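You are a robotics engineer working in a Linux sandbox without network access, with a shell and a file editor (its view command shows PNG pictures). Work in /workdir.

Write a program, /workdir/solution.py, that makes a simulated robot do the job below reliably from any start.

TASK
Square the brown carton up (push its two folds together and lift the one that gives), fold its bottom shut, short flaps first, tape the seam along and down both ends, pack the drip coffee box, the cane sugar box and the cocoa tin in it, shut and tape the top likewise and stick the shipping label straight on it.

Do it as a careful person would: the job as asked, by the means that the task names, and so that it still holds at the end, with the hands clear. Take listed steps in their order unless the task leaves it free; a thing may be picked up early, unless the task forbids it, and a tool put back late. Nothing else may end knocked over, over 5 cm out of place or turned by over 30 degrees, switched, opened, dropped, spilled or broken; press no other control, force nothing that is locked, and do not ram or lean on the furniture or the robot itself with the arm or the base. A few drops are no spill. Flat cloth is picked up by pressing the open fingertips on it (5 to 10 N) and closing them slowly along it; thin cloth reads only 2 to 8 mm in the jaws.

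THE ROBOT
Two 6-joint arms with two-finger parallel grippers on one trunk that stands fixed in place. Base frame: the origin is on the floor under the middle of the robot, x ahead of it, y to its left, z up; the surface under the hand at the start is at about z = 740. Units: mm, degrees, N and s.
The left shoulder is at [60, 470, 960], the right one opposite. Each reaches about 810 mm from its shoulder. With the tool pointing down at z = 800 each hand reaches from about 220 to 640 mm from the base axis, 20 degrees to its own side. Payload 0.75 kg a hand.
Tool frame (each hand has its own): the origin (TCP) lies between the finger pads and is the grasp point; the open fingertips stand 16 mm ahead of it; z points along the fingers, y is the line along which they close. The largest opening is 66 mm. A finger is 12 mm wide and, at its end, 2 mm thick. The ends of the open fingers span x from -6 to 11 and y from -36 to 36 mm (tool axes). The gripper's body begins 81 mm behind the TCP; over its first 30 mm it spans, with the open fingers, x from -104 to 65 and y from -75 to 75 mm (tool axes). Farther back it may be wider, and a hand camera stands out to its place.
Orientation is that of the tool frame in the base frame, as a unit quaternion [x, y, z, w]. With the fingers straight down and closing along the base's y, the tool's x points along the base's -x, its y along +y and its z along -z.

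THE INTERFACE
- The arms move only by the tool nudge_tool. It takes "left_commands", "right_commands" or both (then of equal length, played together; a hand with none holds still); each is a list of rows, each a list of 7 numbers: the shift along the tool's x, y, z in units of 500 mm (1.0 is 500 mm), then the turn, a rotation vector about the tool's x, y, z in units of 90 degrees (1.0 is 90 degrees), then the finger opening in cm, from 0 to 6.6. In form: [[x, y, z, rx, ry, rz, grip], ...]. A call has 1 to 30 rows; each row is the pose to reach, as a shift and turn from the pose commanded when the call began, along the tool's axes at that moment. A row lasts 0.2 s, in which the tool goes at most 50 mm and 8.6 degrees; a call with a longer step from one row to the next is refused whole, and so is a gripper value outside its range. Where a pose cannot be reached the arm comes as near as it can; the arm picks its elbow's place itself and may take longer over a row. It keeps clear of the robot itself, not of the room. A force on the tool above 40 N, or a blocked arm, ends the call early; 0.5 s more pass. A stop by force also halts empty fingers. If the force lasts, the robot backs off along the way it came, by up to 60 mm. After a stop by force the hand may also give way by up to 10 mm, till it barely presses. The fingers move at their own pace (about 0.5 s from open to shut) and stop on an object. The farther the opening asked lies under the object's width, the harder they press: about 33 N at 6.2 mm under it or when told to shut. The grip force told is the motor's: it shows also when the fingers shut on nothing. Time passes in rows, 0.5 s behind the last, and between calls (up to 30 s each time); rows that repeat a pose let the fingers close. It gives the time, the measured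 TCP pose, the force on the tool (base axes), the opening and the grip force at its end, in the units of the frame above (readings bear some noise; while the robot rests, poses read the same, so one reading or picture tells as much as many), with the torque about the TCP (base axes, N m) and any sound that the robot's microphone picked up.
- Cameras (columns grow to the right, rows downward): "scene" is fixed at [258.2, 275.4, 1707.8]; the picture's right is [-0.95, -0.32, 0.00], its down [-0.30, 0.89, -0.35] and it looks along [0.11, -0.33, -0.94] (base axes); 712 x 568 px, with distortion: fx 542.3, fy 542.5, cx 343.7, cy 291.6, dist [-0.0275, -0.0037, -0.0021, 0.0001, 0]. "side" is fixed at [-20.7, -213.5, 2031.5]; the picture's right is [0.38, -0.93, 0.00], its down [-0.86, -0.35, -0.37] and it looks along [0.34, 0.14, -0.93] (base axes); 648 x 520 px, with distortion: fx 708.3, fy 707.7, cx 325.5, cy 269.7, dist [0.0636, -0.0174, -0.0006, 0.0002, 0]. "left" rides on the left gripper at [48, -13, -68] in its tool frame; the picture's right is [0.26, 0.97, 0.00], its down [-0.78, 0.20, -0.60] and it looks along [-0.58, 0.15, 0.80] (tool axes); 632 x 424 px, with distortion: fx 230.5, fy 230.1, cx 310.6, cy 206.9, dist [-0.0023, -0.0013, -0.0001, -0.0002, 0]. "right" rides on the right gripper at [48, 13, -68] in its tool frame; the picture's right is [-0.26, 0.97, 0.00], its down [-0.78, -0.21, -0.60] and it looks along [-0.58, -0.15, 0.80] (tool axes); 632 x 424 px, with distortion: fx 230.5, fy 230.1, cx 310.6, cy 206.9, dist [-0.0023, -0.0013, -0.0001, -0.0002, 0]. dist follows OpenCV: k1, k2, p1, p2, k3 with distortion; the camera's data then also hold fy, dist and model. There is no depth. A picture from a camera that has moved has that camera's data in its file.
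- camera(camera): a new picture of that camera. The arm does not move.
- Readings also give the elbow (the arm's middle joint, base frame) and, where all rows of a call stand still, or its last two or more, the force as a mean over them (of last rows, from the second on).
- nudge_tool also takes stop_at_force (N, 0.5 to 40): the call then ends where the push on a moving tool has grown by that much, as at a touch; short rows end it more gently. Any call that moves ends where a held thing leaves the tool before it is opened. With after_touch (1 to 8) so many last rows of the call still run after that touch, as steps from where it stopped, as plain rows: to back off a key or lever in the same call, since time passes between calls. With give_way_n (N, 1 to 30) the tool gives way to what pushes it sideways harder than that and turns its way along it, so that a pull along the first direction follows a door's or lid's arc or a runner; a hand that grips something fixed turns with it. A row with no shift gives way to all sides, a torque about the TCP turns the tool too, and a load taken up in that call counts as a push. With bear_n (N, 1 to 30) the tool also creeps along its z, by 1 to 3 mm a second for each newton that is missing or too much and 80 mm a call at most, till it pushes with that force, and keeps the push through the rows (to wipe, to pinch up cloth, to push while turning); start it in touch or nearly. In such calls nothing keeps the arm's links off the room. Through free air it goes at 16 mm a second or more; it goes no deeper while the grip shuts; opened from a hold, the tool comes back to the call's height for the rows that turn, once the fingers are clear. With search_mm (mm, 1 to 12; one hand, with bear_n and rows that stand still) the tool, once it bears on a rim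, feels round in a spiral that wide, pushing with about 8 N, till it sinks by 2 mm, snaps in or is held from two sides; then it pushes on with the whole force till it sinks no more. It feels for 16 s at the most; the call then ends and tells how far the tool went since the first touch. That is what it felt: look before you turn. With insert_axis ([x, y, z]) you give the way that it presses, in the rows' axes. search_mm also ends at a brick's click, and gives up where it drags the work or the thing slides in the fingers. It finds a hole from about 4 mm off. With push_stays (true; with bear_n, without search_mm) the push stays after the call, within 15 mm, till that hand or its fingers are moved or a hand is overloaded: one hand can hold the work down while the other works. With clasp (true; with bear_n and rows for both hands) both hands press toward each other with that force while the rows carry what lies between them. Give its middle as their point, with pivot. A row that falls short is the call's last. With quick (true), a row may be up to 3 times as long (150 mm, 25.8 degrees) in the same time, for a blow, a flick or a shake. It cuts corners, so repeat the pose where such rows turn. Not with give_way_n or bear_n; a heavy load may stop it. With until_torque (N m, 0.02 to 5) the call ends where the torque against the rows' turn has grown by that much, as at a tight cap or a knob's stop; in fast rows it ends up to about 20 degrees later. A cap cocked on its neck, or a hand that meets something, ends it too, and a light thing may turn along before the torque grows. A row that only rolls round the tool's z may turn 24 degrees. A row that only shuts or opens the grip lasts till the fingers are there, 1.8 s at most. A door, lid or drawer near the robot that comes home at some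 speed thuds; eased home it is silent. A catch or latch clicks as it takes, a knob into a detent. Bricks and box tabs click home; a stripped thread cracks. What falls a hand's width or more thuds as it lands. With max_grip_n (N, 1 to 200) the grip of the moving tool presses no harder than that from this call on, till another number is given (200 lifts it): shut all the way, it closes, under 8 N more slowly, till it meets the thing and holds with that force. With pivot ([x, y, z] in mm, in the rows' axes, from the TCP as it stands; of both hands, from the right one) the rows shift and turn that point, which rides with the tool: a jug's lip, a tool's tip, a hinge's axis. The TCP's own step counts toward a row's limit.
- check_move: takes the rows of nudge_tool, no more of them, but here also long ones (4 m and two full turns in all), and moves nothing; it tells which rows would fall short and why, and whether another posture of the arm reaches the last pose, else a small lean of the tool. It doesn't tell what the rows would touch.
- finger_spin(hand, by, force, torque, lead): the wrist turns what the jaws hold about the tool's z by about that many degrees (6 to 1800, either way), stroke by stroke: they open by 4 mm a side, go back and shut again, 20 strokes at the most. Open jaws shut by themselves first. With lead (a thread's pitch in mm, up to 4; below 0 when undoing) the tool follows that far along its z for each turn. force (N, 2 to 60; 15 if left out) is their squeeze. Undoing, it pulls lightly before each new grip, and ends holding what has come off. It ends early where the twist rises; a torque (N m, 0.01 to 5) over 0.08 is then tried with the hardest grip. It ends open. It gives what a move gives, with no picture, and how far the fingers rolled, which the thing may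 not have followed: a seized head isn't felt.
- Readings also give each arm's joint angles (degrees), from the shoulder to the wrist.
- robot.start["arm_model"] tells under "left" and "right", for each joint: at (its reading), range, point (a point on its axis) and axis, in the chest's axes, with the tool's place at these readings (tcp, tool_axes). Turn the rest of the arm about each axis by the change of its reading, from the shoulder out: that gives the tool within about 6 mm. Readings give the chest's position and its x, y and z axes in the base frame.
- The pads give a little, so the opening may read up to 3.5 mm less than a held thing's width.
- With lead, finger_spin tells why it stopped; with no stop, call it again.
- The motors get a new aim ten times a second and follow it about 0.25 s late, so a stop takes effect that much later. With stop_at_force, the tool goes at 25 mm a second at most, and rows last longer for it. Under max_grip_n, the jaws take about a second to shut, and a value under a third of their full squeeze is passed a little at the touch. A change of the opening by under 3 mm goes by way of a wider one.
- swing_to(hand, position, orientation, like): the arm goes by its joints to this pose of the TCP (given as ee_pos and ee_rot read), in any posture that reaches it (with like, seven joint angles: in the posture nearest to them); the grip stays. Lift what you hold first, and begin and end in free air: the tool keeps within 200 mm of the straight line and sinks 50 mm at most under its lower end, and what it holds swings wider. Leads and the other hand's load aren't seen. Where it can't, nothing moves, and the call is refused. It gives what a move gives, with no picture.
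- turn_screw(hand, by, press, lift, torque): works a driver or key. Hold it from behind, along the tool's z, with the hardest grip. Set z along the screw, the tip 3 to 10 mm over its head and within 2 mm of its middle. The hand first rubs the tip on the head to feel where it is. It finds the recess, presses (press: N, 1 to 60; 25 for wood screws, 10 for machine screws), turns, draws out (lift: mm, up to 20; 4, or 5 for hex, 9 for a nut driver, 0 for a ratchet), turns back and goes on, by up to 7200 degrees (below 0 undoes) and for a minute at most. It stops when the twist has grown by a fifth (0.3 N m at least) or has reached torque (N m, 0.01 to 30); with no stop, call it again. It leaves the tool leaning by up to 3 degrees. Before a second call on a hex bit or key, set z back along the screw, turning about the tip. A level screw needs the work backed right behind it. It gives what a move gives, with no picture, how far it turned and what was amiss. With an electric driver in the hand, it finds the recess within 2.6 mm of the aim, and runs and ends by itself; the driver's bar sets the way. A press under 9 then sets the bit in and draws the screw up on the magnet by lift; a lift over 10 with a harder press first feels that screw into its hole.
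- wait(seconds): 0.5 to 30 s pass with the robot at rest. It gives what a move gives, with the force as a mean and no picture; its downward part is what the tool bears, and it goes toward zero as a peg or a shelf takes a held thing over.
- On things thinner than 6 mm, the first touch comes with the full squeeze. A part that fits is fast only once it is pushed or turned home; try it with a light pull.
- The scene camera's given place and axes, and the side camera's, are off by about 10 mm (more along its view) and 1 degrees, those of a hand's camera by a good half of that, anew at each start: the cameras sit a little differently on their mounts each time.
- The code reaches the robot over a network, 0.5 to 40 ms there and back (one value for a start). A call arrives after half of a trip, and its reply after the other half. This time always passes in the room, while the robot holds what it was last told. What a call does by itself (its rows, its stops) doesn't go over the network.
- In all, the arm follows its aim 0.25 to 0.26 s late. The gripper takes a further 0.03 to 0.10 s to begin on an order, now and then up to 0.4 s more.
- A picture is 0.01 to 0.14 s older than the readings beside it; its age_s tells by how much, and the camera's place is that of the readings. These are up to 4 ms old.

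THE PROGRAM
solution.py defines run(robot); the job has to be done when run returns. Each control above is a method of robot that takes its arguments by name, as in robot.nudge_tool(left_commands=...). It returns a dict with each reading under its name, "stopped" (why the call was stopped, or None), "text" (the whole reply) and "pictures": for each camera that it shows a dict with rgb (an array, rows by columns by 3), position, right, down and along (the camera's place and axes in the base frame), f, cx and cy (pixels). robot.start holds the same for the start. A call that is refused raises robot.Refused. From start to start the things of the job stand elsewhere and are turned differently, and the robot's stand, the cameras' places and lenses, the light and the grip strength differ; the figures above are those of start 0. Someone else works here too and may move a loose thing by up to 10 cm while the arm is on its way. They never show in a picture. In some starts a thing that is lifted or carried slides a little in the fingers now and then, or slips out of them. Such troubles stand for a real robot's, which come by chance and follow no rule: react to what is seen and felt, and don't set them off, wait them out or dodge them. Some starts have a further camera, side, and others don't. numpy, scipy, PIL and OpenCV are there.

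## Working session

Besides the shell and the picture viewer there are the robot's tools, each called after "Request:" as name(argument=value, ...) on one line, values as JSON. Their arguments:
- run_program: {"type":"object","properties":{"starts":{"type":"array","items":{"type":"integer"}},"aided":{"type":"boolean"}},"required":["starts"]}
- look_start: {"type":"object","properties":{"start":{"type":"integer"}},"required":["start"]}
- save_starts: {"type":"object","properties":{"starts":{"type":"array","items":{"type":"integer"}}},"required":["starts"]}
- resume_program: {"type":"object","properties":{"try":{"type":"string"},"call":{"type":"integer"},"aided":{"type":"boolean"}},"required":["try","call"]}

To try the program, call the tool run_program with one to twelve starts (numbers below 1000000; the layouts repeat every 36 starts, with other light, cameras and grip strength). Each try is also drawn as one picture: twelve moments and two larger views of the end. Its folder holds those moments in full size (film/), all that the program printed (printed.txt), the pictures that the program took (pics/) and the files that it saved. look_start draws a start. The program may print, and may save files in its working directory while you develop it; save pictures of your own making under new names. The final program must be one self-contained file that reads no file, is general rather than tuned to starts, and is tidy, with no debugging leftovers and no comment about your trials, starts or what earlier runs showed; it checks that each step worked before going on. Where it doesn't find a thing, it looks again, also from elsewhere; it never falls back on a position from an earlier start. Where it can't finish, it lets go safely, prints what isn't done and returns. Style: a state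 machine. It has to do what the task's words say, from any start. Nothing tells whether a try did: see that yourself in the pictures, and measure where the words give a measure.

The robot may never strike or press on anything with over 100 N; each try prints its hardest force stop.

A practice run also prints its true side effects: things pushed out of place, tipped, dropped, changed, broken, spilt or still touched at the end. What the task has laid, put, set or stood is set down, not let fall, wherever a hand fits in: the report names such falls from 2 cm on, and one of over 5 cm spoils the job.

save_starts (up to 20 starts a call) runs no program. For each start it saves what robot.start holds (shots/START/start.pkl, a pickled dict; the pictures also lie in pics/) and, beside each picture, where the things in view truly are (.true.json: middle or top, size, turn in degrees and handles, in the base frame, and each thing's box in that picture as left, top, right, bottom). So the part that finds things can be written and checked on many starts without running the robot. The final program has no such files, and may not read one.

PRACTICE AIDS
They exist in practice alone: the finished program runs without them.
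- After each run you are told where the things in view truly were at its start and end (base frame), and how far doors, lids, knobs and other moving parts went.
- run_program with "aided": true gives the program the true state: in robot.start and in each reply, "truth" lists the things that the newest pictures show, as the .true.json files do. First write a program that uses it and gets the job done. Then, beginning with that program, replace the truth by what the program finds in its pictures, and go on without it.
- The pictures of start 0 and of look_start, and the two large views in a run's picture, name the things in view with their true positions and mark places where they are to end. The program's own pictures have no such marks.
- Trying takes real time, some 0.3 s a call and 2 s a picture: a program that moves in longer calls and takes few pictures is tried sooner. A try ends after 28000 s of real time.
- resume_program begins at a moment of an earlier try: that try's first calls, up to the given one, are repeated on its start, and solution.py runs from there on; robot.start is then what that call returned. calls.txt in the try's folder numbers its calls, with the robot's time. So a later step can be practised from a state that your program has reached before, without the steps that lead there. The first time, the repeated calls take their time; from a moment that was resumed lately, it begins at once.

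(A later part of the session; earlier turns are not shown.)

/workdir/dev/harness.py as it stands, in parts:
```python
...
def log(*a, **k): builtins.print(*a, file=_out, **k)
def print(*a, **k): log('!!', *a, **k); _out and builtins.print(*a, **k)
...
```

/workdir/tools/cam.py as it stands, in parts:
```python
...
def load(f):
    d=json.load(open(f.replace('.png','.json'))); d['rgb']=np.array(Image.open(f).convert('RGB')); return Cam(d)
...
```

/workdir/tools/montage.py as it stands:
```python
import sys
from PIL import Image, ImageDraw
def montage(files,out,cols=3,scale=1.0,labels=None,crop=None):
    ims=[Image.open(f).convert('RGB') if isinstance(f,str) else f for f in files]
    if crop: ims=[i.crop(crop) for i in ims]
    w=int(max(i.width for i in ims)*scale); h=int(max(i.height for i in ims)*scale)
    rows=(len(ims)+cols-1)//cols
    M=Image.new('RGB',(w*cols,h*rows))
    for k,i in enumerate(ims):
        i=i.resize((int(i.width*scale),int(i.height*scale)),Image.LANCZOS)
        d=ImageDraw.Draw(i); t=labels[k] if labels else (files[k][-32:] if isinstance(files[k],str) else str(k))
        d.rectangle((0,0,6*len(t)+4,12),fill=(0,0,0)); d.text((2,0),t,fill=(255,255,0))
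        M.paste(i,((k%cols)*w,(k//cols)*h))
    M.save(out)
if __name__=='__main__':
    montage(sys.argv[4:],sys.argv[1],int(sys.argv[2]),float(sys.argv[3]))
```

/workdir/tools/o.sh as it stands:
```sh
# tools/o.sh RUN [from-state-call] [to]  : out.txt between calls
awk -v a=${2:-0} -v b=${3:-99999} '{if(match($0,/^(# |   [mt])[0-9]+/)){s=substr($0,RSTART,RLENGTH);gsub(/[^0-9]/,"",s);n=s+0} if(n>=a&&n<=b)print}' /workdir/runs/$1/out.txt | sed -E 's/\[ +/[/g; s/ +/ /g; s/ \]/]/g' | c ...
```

```bash
cd /workdir; export W=130; tools/o.sh 054_start2 108 132 | grep -v find; echo; tools/o.sh 054_start5 196 266 | grep -v "^ m2[0-4][0-9] r"; grep -ho "m[0-9]* .* D[6-9][0-9]" runs/054_start{1,2,3}/out.txt | cut -c1-130 | head -20
```

```text
 m108 r [385 -116 842] e[0 -1 2] F[0 0 -2] g66 
 = flat [391.6 -117.5 -78.4] err [-4.4 -2.7 -0.3]
# 112 square t=159 real=200
 enter 112 left room 14 option [0] [50 25 100 18 37 -41]
 enter 113 right room 13 option [0] [8 22 108 38 58 -118]
 m116 l [351 72 752] e[-2 0 0] F[1 -1 2] g0 r [432 -315 752] e[0 -1 0] F[-2 0 2] g0 
 m117 l [350 73 743] e[-2 0 9] F[-13 19 25] g0 r [433 -314 739] e[1 0 5] F[-10 -4 14] g0 
 m118 l [350 73 743] e[-3 1 3] F[-1 2 0] g0 r [433 -315 742] e[1 -1 0] F[4 0 -3] g0 
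 m119 l [355 68 743] e[0 3 3] F[-6 11 11] g0 r [434 -304 742] e[6 -10 0] F[5 -6 -4] g0 
 m120 l [356 67 743] e[2 -1 3] F[-3 18 -2] g0 D55 r [430 -304 743] e[0 1 2] F[4 -20 0] g0 D50 lw=3
 m121 l [356 67 744] e[2 -1 4] F[-2 18 -4] g0 D55 r [430 -301 769] e[1 0 3] F[8 -20 0] g0 D57 lw=13
 m122 l [356 53 748] e[0 -4 4] F[2 5 -6] g0 r [426 -272 834] e[2 3 4] F[2 -11 2] g0 lw=38
 m123 l [358 51 758] e[2 -6 7] F[2 3 -5] g0 r [417 -236 871] e[-1 7 6] F[0 -6 2] g0 lw=62
 m124 l [355 46 792] e[-1 -8 7] F[4 -2 -4] g0 r [409 -212 885] e[-4 9 5] F[0 -4 0] g0 lw=82
 m125 l [358 42 824] e[-1 -4 5] F[3 0 -4] g0 r [404 -192 890] e[-4 5 0] F[-4 -4 1] g0 lw=97
 m126 l [359 28 852] e[-2 -3 2] F[0 3 -3] g0 r [400 -164 898] e[-2 6 2] F[2 -1 1] g0 lw=117
 m127 l [362 11 878] e[-4 -1 0] F[-4 8 1] g0 r [394 -140 896] e[-3 3 0] F[-2 -6 2] g0 lw=135
 m129 l [356 56 751] e[1 -2 8] F[-7 10 16] g0 r [399 -152 899] e[0 -1 2] F[5 2 -2] g0 lw=99
 m130 l [347 98 767] e[0 1 -1] F[2 -2 -3] g0 r [409 -201 899] e[0 -1 1] F[4 1 -3] g0 
 m131 l [341 128 897] e[0 1 -1] F[0 0 -3] g0 r [414 -230 960] e[0 0 3] F[0 0 -3] g0 
# 131 stand_up t=193 real=242

 m196 l [319 -61 922] e[-4 -4 1] F[1 -2 13] g66 ftf=5
 find [199] card q 0.98 [358.6 -71.2 -27.3 -0.9 90. 90. 90. 99.1 0.3 -1.1 3. 0.] 0.2s
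 = carton [358.6 -71.2 -27.7] flaps [90 90 90 99] err [0.6 6.8] -0.6 z 866 ftf=5
# 199 tape t=319 real=413
 enter 199 right room 12 option [0] [-2 19 98 0 63 163]
 find [203] red q 0.95 [447.7 -491.6 15.7] 0.1s
 = gun [678.6 -461.3] err [2.6 2.4] -0.3
 enter 203 right room 12 option [0] [-2 19 98 0 63 163]
 t212 true -121 63 v 4 psi 144 est -122 67 want -126 65 145 0 0 gap 21.6
 fit [214] q 0.71 [-3.5 2.2 3.1 0.9]
 t215 true -155 -51 v -5 psi 145 est -155 -54 want -156 -56 145 0 0 gap 21.6
 t216 true -131 -52 v -3 psi 146 est -132 -57 want -132 -56 145 0 0 gap 21.6
 t217 true -121 -54 v -1 psi 145 est -121 -57 want -120 -56 145 2 0 gap 21.6
 t218 true -121 -54 v -2 psi 145 est -120 -56 want -120 -56 145 4 -1 gap 21.6
 t219 true -121 -47 v -3 psi 144 est -120 -47 want -120 -48 145 4 -1 gap 21.6 rip
 t220 true -121 -40 v -3 psi 144 est -121 -41 want -120 -40 145 4 -1 gap 21.6
 t221 true -121 -31 v -3 psi 144 est -120 -31 want -120 -32 145 4 -1 gap 21.6 rip
 t222 true -121 -23 v -1 psi 145 est -121 -23 want -120 -24 145 4 -1 gap 21.6
 t223 true -121 -16 v -2 psi 144 est -120 -15 want -120 -16 145 4 -1 gap 21.6 rip
 t224 true -120 -8 v -1 psi 144 est -121 -8 want -120 -8 145 4 -1 gap 21.6
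 t225 true -113 8 v -1 psi 146 est -113 8 want -120 0 145 4 -1 gap 21.6 rip
 t226 true -93 13 v 10 psi 100 est -96 20 want -97 19 100 0 0 gap 21.6
 t227 true -92 13 v 8 psi 99 est -97 18 want -97 12 98 0 4 gap 21.6
 t228 true -88 13 v 6 psi 99 est -94 12 want -97 12 98 0 4 gap 21.6
 t229 true -76 12 v 9 psi 90 est -81 13 want -83 12 90 0 5 gap 21.6 rip
 t230 true -59 12 v 12 psi 90 est -64 12 want -65 12 90 0 5 gap 21.6
 t231 true -38 12 v 11 psi 90 est -41 12 want -42 12 90 0 5 gap 21.6 rip
 t232 true -17 12 v 12 psi 90 est -19 12 want -20 12 90 0 5 gap 21.6 rip
 m233 l [309 -45 953] e[-1 1 0] F[3 -4 -1] g66 btf=-5 ftf=8
 m234 l [388 -14 938] e[0 2 0] F[-3 3 1] g0 btf=-5
 m235 l [388 -16 923] e[0 0 1] F[-2 1 17] g0 btf=-5
 t236 true 9 12 v 10 psi 77 est 5 12 want 5 12 76 0 5 gap 21.6 rip
 t237 true 30 12 v 12 psi 60 est 31 12 want 30 12 60 0 5 gap 21.6 rip
 t238 true 56 12 v 12 psi 44 est 56 12 want 55 12 44 0 5 gap 21.6 rip
 t239 true 77 12 v 13 psi 28 est 79 10 want 78 12 28 0 5 gap 21.6 rip
 t240 true 84 13 v 11 psi 28 est 86 12 want 84 12 28 1 5 gap 21.6
 t241 true 88 12 v 13 psi 28 est 90 11 want 90 12 28 1 5 gap 21.6
 t242 true 93 12 v 14 psi 27 est 96 12 want 96 12 28 1 5 gap 21.6 rip
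 t243 true 101 12 v 13 psi 27 est 104 12 want 102 12 28 1 5 gap 21.6
 t244 true 117 4 v 12 psi 29 est 118 4 want 108 12 28 1 5 gap 21.6
 t245 true 125 -6 v 14 psi 29 est 127 -4 want 126 -4 28 0 0 gap 21.6
 t246 true 121 -14 v 12 psi 29 est 120 -8 want 120 -9 28 -3 0 gap 21.6
 t247 true 121 -16 v 11 psi 30 est 119 -9 want 120 -9 28 -4 0 gap 21.6
 t248 true 119 -27 v 10 psi 30 est 120 -20 want 120 -20 28 -4 0 gap 21.6 rip
 t249 true 120 -40 v 12 psi 30 est 120 -33 want 120 -32 28 -4 0 gap 21.5 rip
 m250 r [255 -17 872] e[0 0 -1] F[-4 3 -1] g22 btf=-5
 t250 true 121 -54 v 8 psi 31 est 120 -45 want 120 -44 28 -4 0 gap 21.6
 m251 r [255 -17 861] e[0 0 -1] F[-4 3 -1] g22 btf=-5
 t251 true 120 -66 v 9 psi 31 est 120 -57 want 120 -56 28 -4 0 gap 21.6
 m252 r [258 -18 860] e[3 -1 -2] F[-5 7 -7] g22 btf=-5
 t252 true 121 -69 v 8 psi 38 est 128 -68 want 120 -56 34 -4 0 gap 22.3
 m253 r [257 -18 860] e[2 -2 -1] F[-6 7 -7] g23 btf=-5
 t253 true 120 -67 v 9 psi 43 est 125 -63 want 120 -56 40 -4 0 gap 23.0
 m254 r [256 -18 860] e[0 -1 -2] F[-5 7 -6] g24 btf=-5
 t254 true 121 -65 v 9 psi 48 est 125 -61 want 120 -56 46 -4 0 gap 23.6 snap
 m255 r [218 2 862] e[-2 -1 1] F[2 -5 -4] g24 btf=-5
 t255 true 157 -59 v 8 psi 46 est 162 -55 want 160 -56 46 0 0 gap 23.6
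 m256 r [213 6 987] e[2 -1 0] F[0 0 -8] g24 btf=-5
 t256 true 166 65 v 13 psi 71 est 168 70 want 170 70 70 0 0 gap 23.6
 m257 l [389 -15 995] e[2 1 3] F[-1 -1 -3] g0 btf=-5
 m260 r [257 -246 886] e[1 1 0] F[2 3 -3] g22 ftf=7
 m261 r [524 -415 865] e[-1 -3 1] F[-4 0 -4] g22 
 m262 r [478 -276 941] e[-1 -1 1] F[1 1 -2] g22 ftf=7
 m264 r [486 -480 746] e[2 1 3] F[4 0 -4] g22 ftf=7
 m265 r [485 -481 746] e[1 1 3] F[-2 0 0] g43 ftf=7
 m266 r [487 -485 877] e[3 -4 5] F[0 0 -2] g43 ftf=7
# 266 check_tape t=422 real=620
m103 l [385  72 742] e[5 0 3] F[ 5 18 -1] g0 D63
m104 l [385  72 742] e[5 0 3] F[ 4 15 -4] g0 D63
m274 l [324  34 867] e[-1  0  0] F[-13  21   2] g66 r [ 452 -155  872] e[ 7 -8  6] F[ 11 -18   0] g66 D66
m278 l [318  77 798] e[3 2 4] F[-13  22  11] g66 r [ 440 -113  792] e[ 4 -9 -2] F[  3 -20   1] g66 D66
```

```bash
cd /workdir; export W=150; tools/o.sh 054_start5 158 190 | grep -v find; python3 tools/montage.py view/m.png 2 1 runs/054_start2/see_0136.jpg runs/054_start2/see_0141.jpg
```

```text
 m163 l [290 58 961] e[-3 -1 0] F[0 0 2] g40 r [455 -184 962] e[1 -1 2] F[0 2 1] g40 lw=88
 m164 l [310 32 963] e[0 0 2] F[-3 4 1] g40 r [436 -158 964] e[0 -1 3] F[5 0 -1] g40 lw=86
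 m165 l [341 -13 900] e[2 -2 3] F[0 1 5] g40 r [410 -114 896] e[2 -1 0] F[-5 -2 4] g40 lbf=112 lw=87 rbf=124
 m167 l [339 -5 944] e[3 1 4] F[1 -4 -1] g40 r [411 -119 945] e[1 0 4] F[0 0 -3] g40 lbf=69 lw=88 rbf=72
 m168 l [353 108 969] e[-1 2 1] F[2 -3 -1] g66 r [388 -222 969] e[0 0 1] F[4 1 -1] g66 lbf=69 lw=88 rbf=72
 m169 l [397 37 966] e[0 0 3] F[-3 3 0] g66 r [344 -152 964] e[-1 1 1] F[4 2 -1] g66 lbf=69 lw=88 rbf=72
 m170 l [385 26 923] e[1 0 6] F[-1 2 8] g66 r [358 -141 920] e[-1 2 2] F[-3 -2 4] g66 lbf=97 lw=88 rbf=104
 m171 l [387 16 938] e[5 2 8] F[1 2 3] g66 r [361 -131 934] e[-3 1 4] F[-7 -4 6] g66 bbf=13 fbf=16 lbf=92 lw=88 rbf=100
 m172 l [378 5 944] e[7 5 5] F[3 5 2] g66 r [376 -119 942] e[-2 2 3] F[-6 -4 7] g66 bbf=36 fbf=45 lbf=93 lw=87 rbf=98
 m173 l [361 -5 935] e[-3 -4 2] F[7 -1 10] g49 r [378 -119 935] e[-4 4 2] F[-8 -1 8] g50 bbf=56 fbf=57 lbf=95 lw=88 rbf=97
 m174 l [357 -6 929] e[-2 -4 3] F[4 -1 9] g34 r [383 -118 928] e[-5 5 2] F[-9 -1 7] g34 bbf=67 fbf=69 lbf=95 rbf=97
 m176 l [357 -10 943] e[-9 -6 4] F[-1 0 -1] g66 r [383 -113 942] e[-1 6 3] F[3 2 -1] g65 bbf=46 fbf=38 lbf=94 rbf=95
 m177 l [351 22 962] e[0 0 -1] F[2 -4 -1] g66 r [398 -145 963] e[0 -1 1] F[-1 0 -2] g66 bbf=38 fbf=38 lbf=86 rbf=86
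 SHORT 178 left rm can: row 20 (row 20: joint 6 at its end (1 is at the shoulder); short by 8.0 mm and 2.0 degrees)
 m178 l [372 61 1029] e[-52 59 -2] F[-3 3 -2] g0 D85 r [365 -174 1028] e[43 -48 -3] F[5 2 -1] g0 D74 bbf=38 fbf=38 lbf=86 rbf=86
 m179 l [375 46 974] e[-44 48 -4] F[0 0 1] g0 D68 r [363 -162 969] e[36 -39 -9] F[1 0 2] g0 D60 bbf=38 fbf=38 lbf=86 rbf=86
 m180 l [349 4 919] e[-34 30 -1] F[-2 2 17] g0 r [397 -125 919] e[34 -25 0] F[3 0 19] g0 bbf=43 btf=-17 lw=88
 m182 l [333 28 995] e[-50 54 6] F[1 1 -2] g0 D83 r [401 -142 983] e[38 -43 -6] F[0 0 -3] g0 D65 bbf=40 btf=-3 fbf=52 ftf=6 lbf=88 rbf=87
# 182 hold t=296 real=384
 m185 l [288 62 1150] e[0 0 0] F[0 2 -2] g66 bbf=40 btf=-3 fbf=52 ftf=6 lbf=88 rbf=87
 m190 r [272 -175 1150] e[0 0 0] F[-1 -1 -2] g66 bbf=40 btf=-3 fbf=52 ftf=6 lbf=88 rbf=87
 = carton [358.3 -75.4 -28.] flaps [80 73 40 41] err [2.6 4.7] -0.9 z 866 bbf=40 btf=-3 fbf=52 ftf=6 lbf=88 rbf=87
 enter 192 left room 14 option [0] [63 18 87 0 31 0]
```

View /workdir/view/m.png

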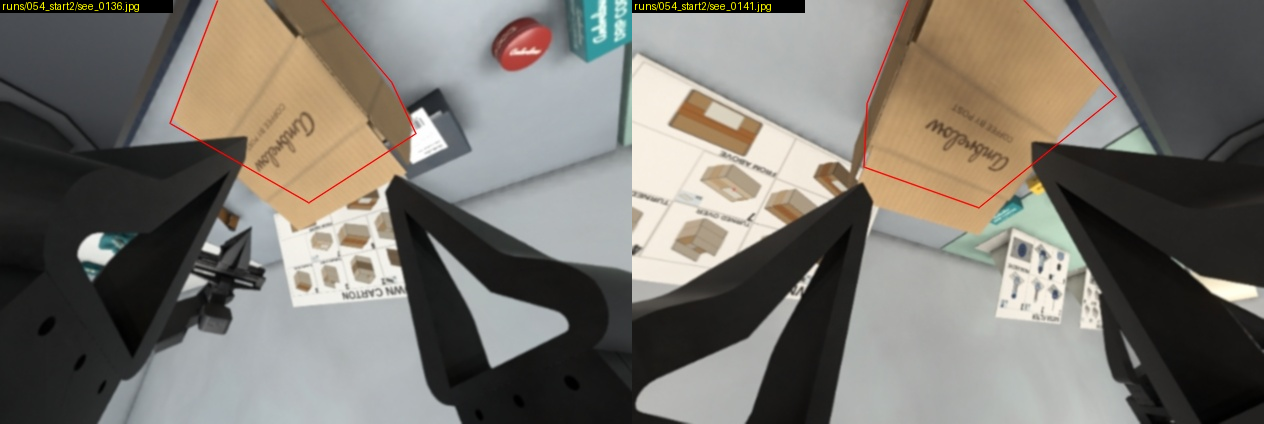

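```bash
cd /workdir; python3 - <<'E'
import pickle,numpy as np
def show(run,ns,arm='left',text=()):
    for k,name,r in pickle.load(open(f'runs/{run}/log.pkl','rb'))[0]:
        if k in ns and name!='camera': print(k,name[:5],np.delete(r[arm+'_joint angles'],2).round().astype(int),round(r['time'],1))
        if k in text: print([l[:330] for l in r['text'].split('\n') if not l.startswith(('left_','right_','chest','time','truth'))][:4])
show('054_start5',range(160,183),text=(178,)); print(); show('054_start1',range(165,172),text=(171,)); show('054_start1',range(165,172),'right')
E
cat tools/layout.py | head -20
```

```text
160 swing [ 61  -8 125  10   1 170] 236.7
161 swing [ 61  -8 125  10   1 170] 238.4
162 swing [ 61  -8 125  10   1 170] 239.9
163 nudge [ 62   0 132   5 -14 176] 241.8
164 nudge [ 61   5 125   5 -13 176] 243.0
165 nudge [ 60  21 102   5  14 175] 246.4
166 wait [ 60  21 102   5  14 175] 250.9
167 nudge [ 60  14 110   6   1 175] 252.3
168 nudge [ 51  -2 130  -2  -7 171] 255.2
169 nudge [ 52  12 113   2  -4 169] 257.2
170 nudge [ 54  17 115   1 -12 165] 258.5
171 nudge [ 54  16 112   0  -9 138] 260.2
172 nudge [ 55  16 110  -1  -6 104] 262.0
173 nudge [ 58  17 111   3  -8  96] 264.2
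174 nudge [ 58  18 112   0 -10 100] 265.9
175 wait [ 58  18 112  -1 -10 101] 274.4
176 nudge [ 58  16 110  -1  -6  93] 275.3
177 nudge [ 57  10 116   0  -4  96] 276.4
178 nudge [ 52   1 108   5  20 176] 281.0
['left hand out of reach, approached as far as the arm can: row 20 (row 20: joint 6 at its end (1 is at the shoulder); short by 8.0 mm and 2.0 degrees)', "left joints allow a turn about the tool's z of: [350.0, 0.0]", "right joints allow a turn about the tool's z of: [270.0, -70.0]"]
179 nudge [ 53   8 111   6  10 174] 282.4
180 nudge [ 58  16 111   4   0 175] 286.0
181 wait [ 58  18 112   4   2 175] 294.5
182 nudge [ 58   4 111   4  12 176] 296.2

165 swing [62 13 54 -1 91  1] 243.0
166 wait [62 13 54 -1 91  1] 244.1
168 swing [ 26 -11  87  -1  44  90] 247.9
169 swing [ 62  -8 125   7  -3 172] 249.8
170 swing [ 62  -8 126   3  -3 170] 251.5
171 swing [ 62  -8 126   1  -3 165] 252.4
['stops so far: 1', 'stopped (left hand): the arm was blocked; the commanded pose is now the measured one']
165 swing [54 -7 80  0 89  0] 243.0
166 wait [54 -7 80  0 89  0] 244.1
168 swing [54 -7 80  0 89  0] 247.9
169 swing [54 -7 79  0 89  0] 249.8
170 swing [ 24 -12  88  31  89 -53] 251.5
171 swing [ 24 -11  88  32  89 -55] 252.4
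import json,glob,numpy as np,cv2,math
def things(s):
    T={}
    for f in glob.glob(f'/workdir/shots/{s}/pics/*.true.json'):
        d=json.load(open(f))
        for t in (d['things'] if isinstance(d,dict) else d): T.setdefault(t['name'],t)
    return T
if __name__=='__main__':
    k=.24; W,H=int(1300*k),int(700*k); im=np.full((H*6,W*6,3),255,np.uint8)
    for s in range(36):
        T=things(s); o=np.array([(s%6)*W,(s//6)*H])
        px=lambda p:(o+np.array([(550-p[1])*k,(830-p[0])*k])).astype(int)
        def rect(c,yaw,a,b,col,th=1):
            u=np.array([math.cos(math.radians(yaw)),math.sin(math.radians(yaw))]); v=np.array([-u[1],u[0]]); c=np.array(c[:2])
            cv2.polylines(im,[np.array([px(c+u*i*a/2+v*j*b/2) for i,j in((-1,-1),(1,-1),(1,1),(-1,1))])],True,col,th); return u
        cv2.rectangle(im,tuple(o),tuple(o+[W,H]),(200,200,200))
        for x in(200,400,600): cv2.line(im,tuple(px((x,550))),tuple(px((x,-750))),(230,230,230))
        for y in(-400,-200,0,200): cv2.line(im,tuple(px((130,y))),tuple(px((830,y))),(230,230,230) if y else (160,160,160))
        w=T['brown carton inside']; yaw=w['yaw']; u=np.array([math.cos(math.radians(yaw)),math.sin(math.radians(yaw))]); c=np.array(w['top'][:2])+44*np.array([-u[1],u[0]])
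        rect(c+75*u,yaw,360,251,(40,110,170),2)
```

```bash
cd /workdir; ls; wc -l src/*.py; cat tools/b.sh; cat src/a_math.py src/b_arm.py
```

```text
__pycache__
dev
pics
runs
shots
solution.py
src
start0
tools
view
  122 src/a_math.py
  351 src/b_arm.py
  209 src/c_vision.py
  100 src/d_shapes.py
  132 src/e_eyes.py
  214 src/f_folding.py
  154 src/g_taping.py
  456 src/h_job.py
 1738 total
# tools/b.sh ['python settings']  -> solution.py with the harness;  tools/b.sh final -> without
cd /workdir; if [ "$1" = final ]; then cat src/*.py > solution.py; else (cat src/*.py dev/harness.py; echo "$1") > solution.py; fi; python3 -m py_compile solution.py
"""Set up a carton, tape its bottom, pack it, tape its top and label it.

The program has four layers: geometry, the arms (Arm, Hands), vision (Picture, fit, Eyes) and the job
itself, a state machine (Job). Units are mm, degrees, N and s; places are in the base frame.
"""
import itertools
import math
import re
from collections import Counter, namedtuple

import cv2
import numpy as np
from scipy.spatial.transform import Rotation

X, Y, Z = np.eye(3)
NONE = np.zeros(3)
LEVEL = X + Y
TABLE = 740.0


class Setback(Exception):
    """A step did not go as it should."""


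# ---------------------------------------------------------------------------------------------- geometry

def vec(*values):
    return np.array(values, float)


def norm(v):
    return float(np.linalg.norm(v))


def unit(v):
    return v / norm(v)


def wrap(angle, period=360):
    return (angle + period / 2) % period - period / 2


def cos_sin(angle):
    return math.cos(math.radians(angle)), math.sin(math.radians(angle))


def toward(heading):
    return vec(*cos_sin(heading), 0)


def heading_of(v):
    return math.degrees(math.atan2(v[1], v[0]))


def turn(vector):
    """The rotation matrix of a rotation vector."""
    return cv2.Rodrigues(np.radians(vector))[0]


def turn_of(R):
    """The rotation vector of a rotation matrix."""
    if np.trace(R) < -0.9:
        return Rotation.from_matrix(R).as_rotvec(degrees=True)
    sine = vec(R[2, 1] - R[1, 2], R[0, 2] - R[2, 0], R[1, 0] - R[0, 1]) / 2
    return sine * math.degrees(math.atan2(norm(sine), (np.trace(R) - 1) / 2)) / max(norm(sine), 1e-12)


def slerp(A, B, t):
    return A @ turn(turn_of(A.T @ B) * t)


def ramp(x, *knots):
    """The value at x of the broken line through the knots (x, value)."""
    return float(np.interp(x, *zip(*knots)))


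def between(keys, parts):
    """The keys after the first, with evenly spaced ones put in; parts(change) tells how many."""
    out = []
    for a, b in itertools.pairwise(np.array(keys, float)):
        n = max(1, math.ceil(parts(b - a)))
        out += [a + (b - a) * k / n for k in range(1, n + 1)]
    return out


class Frame:
    """A place and a heading; u runs along the heading, v to its left."""

    def __init__(self, x, y, heading, z=0.0):
        self.origin, self.heading = vec(x, y, z), heading
        self.u, self.v = toward(heading), toward(heading + 90)

    def at(self, u=0.0, v=0.0, z=0.0):
        return self.origin + u * self.u + v * self.v + z * Z

    def place(self, points):
        return self.origin + points @ np.array([self.u, self.v, Z])


class Block(Frame):
    """An upright box on the table: something to keep clear of."""

    def __init__(self, x, y, heading, length, width, top=TABLE):
        super().__init__(x, y, heading)
        self.half, self.top = vec(length, width) / 2, top

    def beside(self, points):
        """The signed distance of points from the footprint."""
        d = abs((points - self.origin) @ np.column_stack([self.u, self.v])) - self.half
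        return np.linalg.norm(np.maximum(d, 0), axis=-1) + np.minimum(d.max(-1), 0)

    def clearance(self, points):
        return np.maximum(self.beside(points), points[..., 2] - self.top).min()

    def samples(self):
        steps = np.linspace(-1, 1, 5)
        return self.place(np.array([(i * self.half[0], j * self.half[1], 0) for i in steps for j in steps]))

    def gap(self, other):
        return min(self.beside(other.samples()).min(), other.beside(self.samples()).min())


# -------------------------------------------------------------------------------------------------- arms

OPEN = 66.0
TIP, LOWER_EDGE, UPPER_EDGE = vec(4, 0, 16), vec(9, 0, 16), vec(-1, 0, 16)   # of the fingertips, in tool axes
UPPER_ARM, ELBOW_OFFSET, FOREARM, HAND_LENGTH = math.hypot(300, 60), math.degrees(math.atan2(60, 300)), 300.0, 199.8
TOOL_AHEAD = np.column_stack([-Z, Y, X])
LOWEST, HIGHEST = vec(-175, -104, 2, -175, -105, -175), vec(175, 70, 178, 175, 126, 175)
REST, HIGH = vec(5, -25, 100, 0, 50, 0), vec(25, -12, 88)
TRUNK = Block(-105, 0, 0, 600, 2000, 852)

# The soft joints: sag for each mm of lever of elbow, wrist, hand and camera; the share of it that the motors
# do not read; friction at no load and for each degree of sag; give for each N mm.
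SAG = np.array([[0, 0, 0, 0], [.19, .64, .16, .43], [0, .57, .05, .38],
                [0, 0, .92, 0], [0, 0, .55, -.16], [0, 0, 0, 0]]) / 300
UNREAD_SAG = vec(0, .1, .25, 0, .15, 0)
FRICTION, LOAD_FRICTION = vec(.34, .13, .36, .22, .18, .42), vec(0, .51, .36, 0, 0, 0)
GIVE = vec(.76, .32, .29, .92, .51, 2.0) / 1000

# Outermost points of the hand in tool axes: rail, cameras, wrist.
HAND_BODY = np.array([(0, 75, -90), (0, -75, -90), (0, 40, -81), (0, -40, -81), (-104, 0, -100), (-55, 0, -90),
                      (65, 20, -80), (65, -20, -80), (0, 0, -200)], float)


class Pose(namedtuple("Pose", "p R grip push")):
    """Where the TCP is to be, the finger opening, and the force that the hand is to exert there."""

    def shifted(self, shift):
        return self._replace(p=self.p + shift)

    def opened(self, grip):
        return self._replace(grip=grip)

    def pushing(self, push):
        return self._replace(push=push)

    def blend(self, other, t):
        return Pose(self.p + (other.p - self.p) * t, slerp(self.R, other.R, t), other.grip,
                    self.push + (other.push - self.push) * t)

    def steps_to(self, other, mm, degrees):
        return max(norm(other.p - self.p) / mm, norm(turn_of(self.R.T @ other.R)) / degrees,
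                   norm(other.push - self.push) / 4)

    def outline(self):
        """Points of the hand's body, then of the fingers' backs, then the two fingertips."""
        half = self.grip / 2
        fingers = [(0, half + 20, -35), (0, -half - 20, -35), (0, half + 2, 16), (0, -half - 2, 16)]
        return self.p + np.vstack([HAND_BODY, fingers]) @ self.R.T


def pitched(heading, pitch, roll=0.0):
    """The tool's axes when it points along a heading and down by pitch; at roll 0 the fingers close level."""
    return turn(heading * Z) @ turn(pitch * Y) @ turn(roll * X) @ TOOL_AHEAD


class Arm:
    """One arm's kinematics and softness, and the state that it was last sent to."""

    def __init__(self, name, sign):
        self.name, self.sign = name, sign
        self.shoulder = vec(60, -470 * sign, 960)
        self.zero = np.zeros(6)      # true joint angles less the read ones
        self.mount = np.zeros(6)     # shift and turn of the camera on its mount
        self.sense = np.zeros(6)     # which way each joint last moved
        self.tip = TIP               # the point in tool axes at which the hand pushes
        self.load = None             # place in tool axes and weight of a held thing
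        self.holding = False
        self.q = self.goal = self.order = None

    def pose(self, point, pitch, heading=None, roll=0.0, grip=OPEN, push=NONE, tip=TIP):
        """The pose that puts tip at point; without a heading the tool lies in the arm's own plane."""
        p = point
        for _ in range(3 if heading is None else 1):
            R = pitched(heading_of(p - self.shoulder) if heading is None else heading, pitch, roll)
            p = point - R @ tip
        return Pose(p, R, grip, push)

    def chain(self, q):
        """The TCP, the tool's axes, and each joint's axis and a point on it."""
        s = self.sign
        A = turn(s * q[0] * Z)
        across = A[:, 1]
        elbow = self.shoulder + A @ turn(q[1] * Y) @ vec(60, 0, 300)
        A = A @ turn((q[1] + q[2] - 90) * Y)
        forearm = A[:, 0]
        wrist = elbow + FOREARM * forearm
        A = A @ turn(s * q[3] * X)
        bend = A[:, 1]
        A = A @ turn(q[4] * Y) @ turn(s * q[5] * X)
        axes = np.array([s * Z, across, across, s * forearm, bend, s * A[:, 0]])
        points = np.array([self.shoulder, self.shoulder, elbow, wrist, wrist, wrist])
        return wrist + HAND_LENGTH * A[:, 0], A @ TOOL_AHEAD, axes, points

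    def pose_at(self, q, grip=OPEN):
        return Pose(*self.chain(q)[:2], grip, NONE)

    def spare_reach(self, pose):
        return UPPER_ARM + FOREARM - norm(pose.p - HAND_LENGTH * pose.R[:, 2] - self.shoulder)

    def postures(self, pose):
        """The joint angles that give a pose: the wrist bent one way and the other."""
        w = pose.p - HAND_LENGTH * pose.R[:, 2] - self.shoulder
        d = norm(w)
        if not 60 < d < UPPER_ARM + FOREARM - 1:
            return []
        pan = heading_of(w)
        lift = (90 - ELBOW_OFFSET - math.degrees(math.asin(w[2] / d))
                - math.degrees(math.acos((UPPER_ARM ** 2 + d * d - FOREARM ** 2) / (2 * UPPER_ARM * d))))
        elbow = 180 + ELBOW_OFFSET - math.degrees(
            math.acos((UPPER_ARM ** 2 + FOREARM ** 2 - d * d) / (2 * UPPER_ARM * FOREARM)))
        M = (turn(pan * Z) @ turn((lift + elbow - 90) * Y)).T @ pose.R @ TOOL_AHEAD.T
        twist, bend, roll = np.degrees([math.atan2(M[1, 0], -M[2, 0]), math.acos(min(1, max(-1, M[0, 0]))),
                                        math.atan2(M[0, 1], M[0, 2])])
        s = self.sign
        return [vec(s * pan, lift, elbow, s * twist, bend, s * roll),
                vec(s * pan, lift, elbow, s * wrap(twist + 180), -bend, s * wrap(roll + 180))]

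    def posture_near(self, pose, q):
        options = [q + wrap(option - q) for option in self.postures(pose)]
        if not options:
            raise Setback(f"a place is out of the {self.name} arm's reach")
        return min(options, key=lambda option: abs(option - q).sum())

    def sag(self, q):
        p, R, axes, points = self.chain(q)
        masses = np.array([points[2], points[3], p, p + 100 * R[:, 0]])
        levers = np.einsum("jk,jmk->jm", axes, np.cross(masses[None] - points[:, None], -Z))
        levers[:, 3] -= levers[:, 2]
        return (levers * SAG).sum(1)

    def true_angles(self, read):
        return read + self.zero + UNREAD_SAG * self.sag(read)

    def aim(self, q, push=NONE):
        """The joint angles to ask for so that the arm comes to rest at q and exerts the push."""
        p, R, axes, points = self.chain(q)
        moments = np.cross(p + R @ self.tip - points, push)
        if self.load is not None:
            moments += np.cross(p + R @ self.load[0] - points, self.load[1] * Z)
        sag = self.sag(q)
        friction = (FRICTION + LOAD_FRICTION * abs(sag)) * self.sense
        return q - self.zero - (1 + UNREAD_SAG) * sag + friction + GIVE * (axes * moments).sum(1)

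    def advance(self, pose):
        """Take a pose as the next goal; returns the pose to order for it."""
        q = self.posture_near(pose, self.q)
        self.sense = np.clip(self.sense + (q - self.q) / 0.08, -1, 1)
        self.q, self.goal = q, pose
        return self.pose_at(self.aim(q, pose.push), pose.grip)

    def room(self, path, q, blocks):
        """How far (in degrees, or 2 mm) a path begun in posture q keeps from all limits and from the blocks."""
        poses = path[:1]
        for a, b in itertools.pairwise(path):
            n = math.ceil(a.steps_to(b.pushing(a.push), 40, 8))
            poses += [a.blend(b, k / n) for k in range(1, n + 1)]
        reach = min(map(self.spare_reach, poses))
        if reach < 2:
            return reach - 100
        points = np.array([pose.outline() for pose in poses])
        room = min(reach, points[:, :-4, 2].min() - TABLE - 2, *(b.clearance(points) for b in [TRUNK, *blocks])) / 2
        for pose in poses:
            new = self.posture_near(pose, q)
            room, q = min(room, (new - LOWEST).min(), (HIGHEST - new).min(), 45 - abs(new - q).max()), new
        return room


Plan = namedtuple("Plan", "room path q")


class Hands:
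    """Moves both arms, making up for their softness, and keeps the latest readings."""

    def __init__(self, robot):
        self.robot, self.reading = robot, dict(robot.start)
        self.arms = self.left, self.right = Arm("left", -1), Arm("right", 1)
        self.blocks = {}
        self.sounds = []
        for arm in self.arms:
            self.resync(arm)
            arm.goal = arm.pose_at(arm.q)

    def note(self, reply):
        self.reading.update(reply)
        self.sounds += [word.strip() for line in re.findall("heard: (.*)", reply["text"]) for word in line.split(",")]
        return reply

    def angles(self, arm):
        return np.delete(vec(*self.reading[arm.name + "_joint angles"]), 2)

    def gap(self, arm):
        return self.reading[arm.name + "_finger_gap"]

    def corrected(self, arm, p, R):
        """A pose on the hand as the motors read it, put where the calibrated arm has it."""
        angles = self.angles(arm)
        read, true = arm.pose_at(angles), arm.pose_at(arm.true_angles(angles))
        change = true.R @ read.R.T
        return true.p + change @ (p - read.p), change @ R

    def where(self, arm):
        R = Rotation.from_quat(self.reading[arm.name + "_ee_rot"]).as_matrix()
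        return Pose(*self.corrected(arm, vec(*self.reading[arm.name + "_ee_pos"]), R), self.gap(arm), NONE)

    def tip(self, arm):
        pose = self.where(arm)
        return pose.p + pose.R @ arm.tip

    def lag(self, arm):
        """How far the hand's tip is from its goal."""
        return self.tip(arm) - arm.goal.p - arm.goal.R @ arm.tip

    def resync(self, arm):
        """After a stop the robot holds the arm where it is."""
        arm.q, arm.sense = arm.true_angles(self.angles(arm)), np.zeros(6)
        arm.order = arm.pose_at(arm.aim(arm.q))

    def wait(self, seconds):
        self.note(self.robot.wait(seconds=seconds))

    def move(self, left=None, right=None, step=20, rows=1):
        """Go in straight lines through a pose or a list of poses for each hand, both hands keeping pace."""
        paths = {arm: [path] if isinstance(path, Pose) else path
                 for arm, path in zip(self.arms, (left, right)) if path is not None}
        goals = {arm: [arm.goal] for arm in paths}
        for k in range(max(map(len, paths.values()))):
            legs = {arm: (goals[arm][-1], path[min(k, len(path) - 1)]) for arm, path in paths.items()}
            n = max(rows, *(math.ceil(a.steps_to(b, step, 6) - 1e-6) for a, b in legs.values()))
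            for arm, (a, b) in legs.items():
                goals[arm] += [a.blend(b, j / n) for j in range(1, n + 1)]
        todo = [dict(zip(goals, poses)) for poses in zip(*goals.values())][1:]
        while todo:
            todo = self.play(todo)

    def play(self, todo):
        """Send as many goals as fit in one call; returns those that are still to do."""
        arms = list(todo[0])
        start = {arm: arm.order for arm in arms}
        commands, origins = {arm: [] for arm in arms}, []
        for index, goals in enumerate(todo):
            if len(origins) > 24:
                break
            legs = {arm: (arm.order, arm.advance(goal)) for arm, goal in goals.items()}
            n = max(1, *(math.ceil(a.steps_to(b, 49, 8.5)) for a, b in legs.values()))
            if len(origins) + n > 30:
                self.halt(f"the {arms[0].name} arm would have to jump")
            origins += [index] * n
            for arm, (a, b) in legs.items():
                p, R = start[arm][:2]
                for row in (a.blend(b, j / n) for j in range(1, n + 1)):
                    values = [*(R.T @ (row.p - p) / 500), *(turn_of(R.T @ row.R) / 90), row.grip / 10]
                    commands[arm].append([float(value) for value in values])
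                arm.order = b
        reply = self.note(self.robot.nudge_tool(**{arm.name + "_commands": rows for arm, rows in commands.items()}))
        if reply["stopped"]:
            return self.after_stop(reply["stopped"], todo, origins)
        for name, rows, why in re.findall(r"(\w+) hand out of reach[^:]*:([^(]*)(.*)", reply["text"]):
            if str(len(origins)) in re.findall(r"\d+", rows) or "body" in why:
                self.resync(self.left if name == "left" else self.right)
        return todo[origins[-1] + 1:]

    def after_stop(self, why, todo, origins):
        """Go on if the fingers have merely come off a flap; anything else ends the step."""
        arm = self.left if "left hand" in why else self.right
        if "left the tool" not in why or arm.holding:
            self.halt(why)
        row = re.search(r"row (\d+)", why)
        rest = todo[origins[int(row[1]) - 1] if row else origins[-1]:]
        idle = {arm: arm.goal for arm in self.arms}
        for arm in self.arms:
            self.resync(arm)
        return [{**idle, **goals} for goals in rest[:1] + rest]

    def halt(self, why):
        for arm in self.arms:
            grip = arm.goal.grip
            self.resync(arm)
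            arm.goal = arm.pose_at(arm.q, grip)
        raise Setback(why)

    def grip(self, arm, opening, rows=4):
        self.move(**{arm.name: arm.goal.opened(opening)}, rows=rows)

    def swing(self, arm, q, splits=2):
        """Go by the joints, in shorter legs if the robot refuses the whole."""
        arm.sense = np.sign(q - arm.q)
        angles = arm.aim(q)
        order = arm.pose_at(angles)
        try:
            reply = self.note(self.robot.swing_to(
                hand=arm.name, position=order.p.tolist(), orientation=Rotation.from_matrix(order.R).as_quat().tolist(),
                like=np.insert(angles, 2, 0).tolist()))
        except self.robot.Refused as refusal:
            if not splits:
                raise Setback(str(refusal)) from refusal
            self.swing(arm, (arm.q + q) / 2, splits - 1)
            return self.swing(arm, q, splits - 1)
        arm.q, arm.goal, arm.order = q, arm.pose_at(q, arm.goal.grip), order
        if reply["stopped"]:
            self.halt(reply["stopped"])

    def clearance(self, arm, q):
        """How far the hand in a posture is from the table, the things on it and the other hand."""
        points = arm.pose_at(q, arm.goal.grip).outline()
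        other = (self.right if arm is self.left else self.left).goal.outline()
        return min(points[:, 2].min() - TABLE - 60, np.linalg.norm(points[:, None] - other, axis=2).min() - 50,
                   *(block.clearance(points) for block in [TRUNK, *self.blocks.values()]))

    def travel(self, arm, q):
        """Swing to a posture: directly if that way is clear, else over the top."""
        def spare(route):
            legs = between([arm.q, *route], lambda change: abs(change).max() / 4)
            return min(min(self.clearance(arm, w) for w in legs) - needed, 0)

        def lifted(w, pan):
            return np.r_[pan, HIGH[1:], w[3:]]

        needed = min(25, self.clearance(arm, arm.q) - 3, self.clearance(arm, q) - 3)
        middle = (arm.q + q) / 2
        routes = [[q]] if abs(q - arm.q).max() < 70 else []
        routes += [[lifted(middle, HIGH[0]), q], [lifted(arm.q, HIGH[0]), lifted(q, HIGH[0]), q],
                   [lifted(arm.q, arm.q[0]), lifted(q, q[0]), q]]
        for w in next((route for route in routes if spare(route) == 0), None) or max(routes, key=spare):
            self.swing(arm, w)

    def rest(self, arm):
        if abs(arm.q - REST).max() > 1:
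            self.travel(arm, REST)

    def plan(self, arm, paths, touching=("carton",)):
        """Of the paths offered, and the postures to begin them in, the one with the most room; early ones first."""
        blocks = [block for name, block in self.blocks.items() if name not in touching]
        best = Plan(-math.inf, None, None)
        for rank, path in enumerate(paths):
            if best.room > 14 - rank / 4:
                break
            for q in arm.postures(path[0]):
                room = min(arm.room(path, q, blocks), 14) - rank / 4 - abs(q - arm.q).max() / 200
                if room > best.room:
                    best = Plan(room, path, q)
        return best

    def enter(self, arm, paths, touching=("carton",)):
        """Choose a path and bring the hand to its beginning."""
        plan = self.plan(arm, paths, touching)
        if plan.room < -10:
            raise Setback(f"the {arm.name} arm has no room for this")
        self.travel(arm, plan.q)
        return plan.path
```

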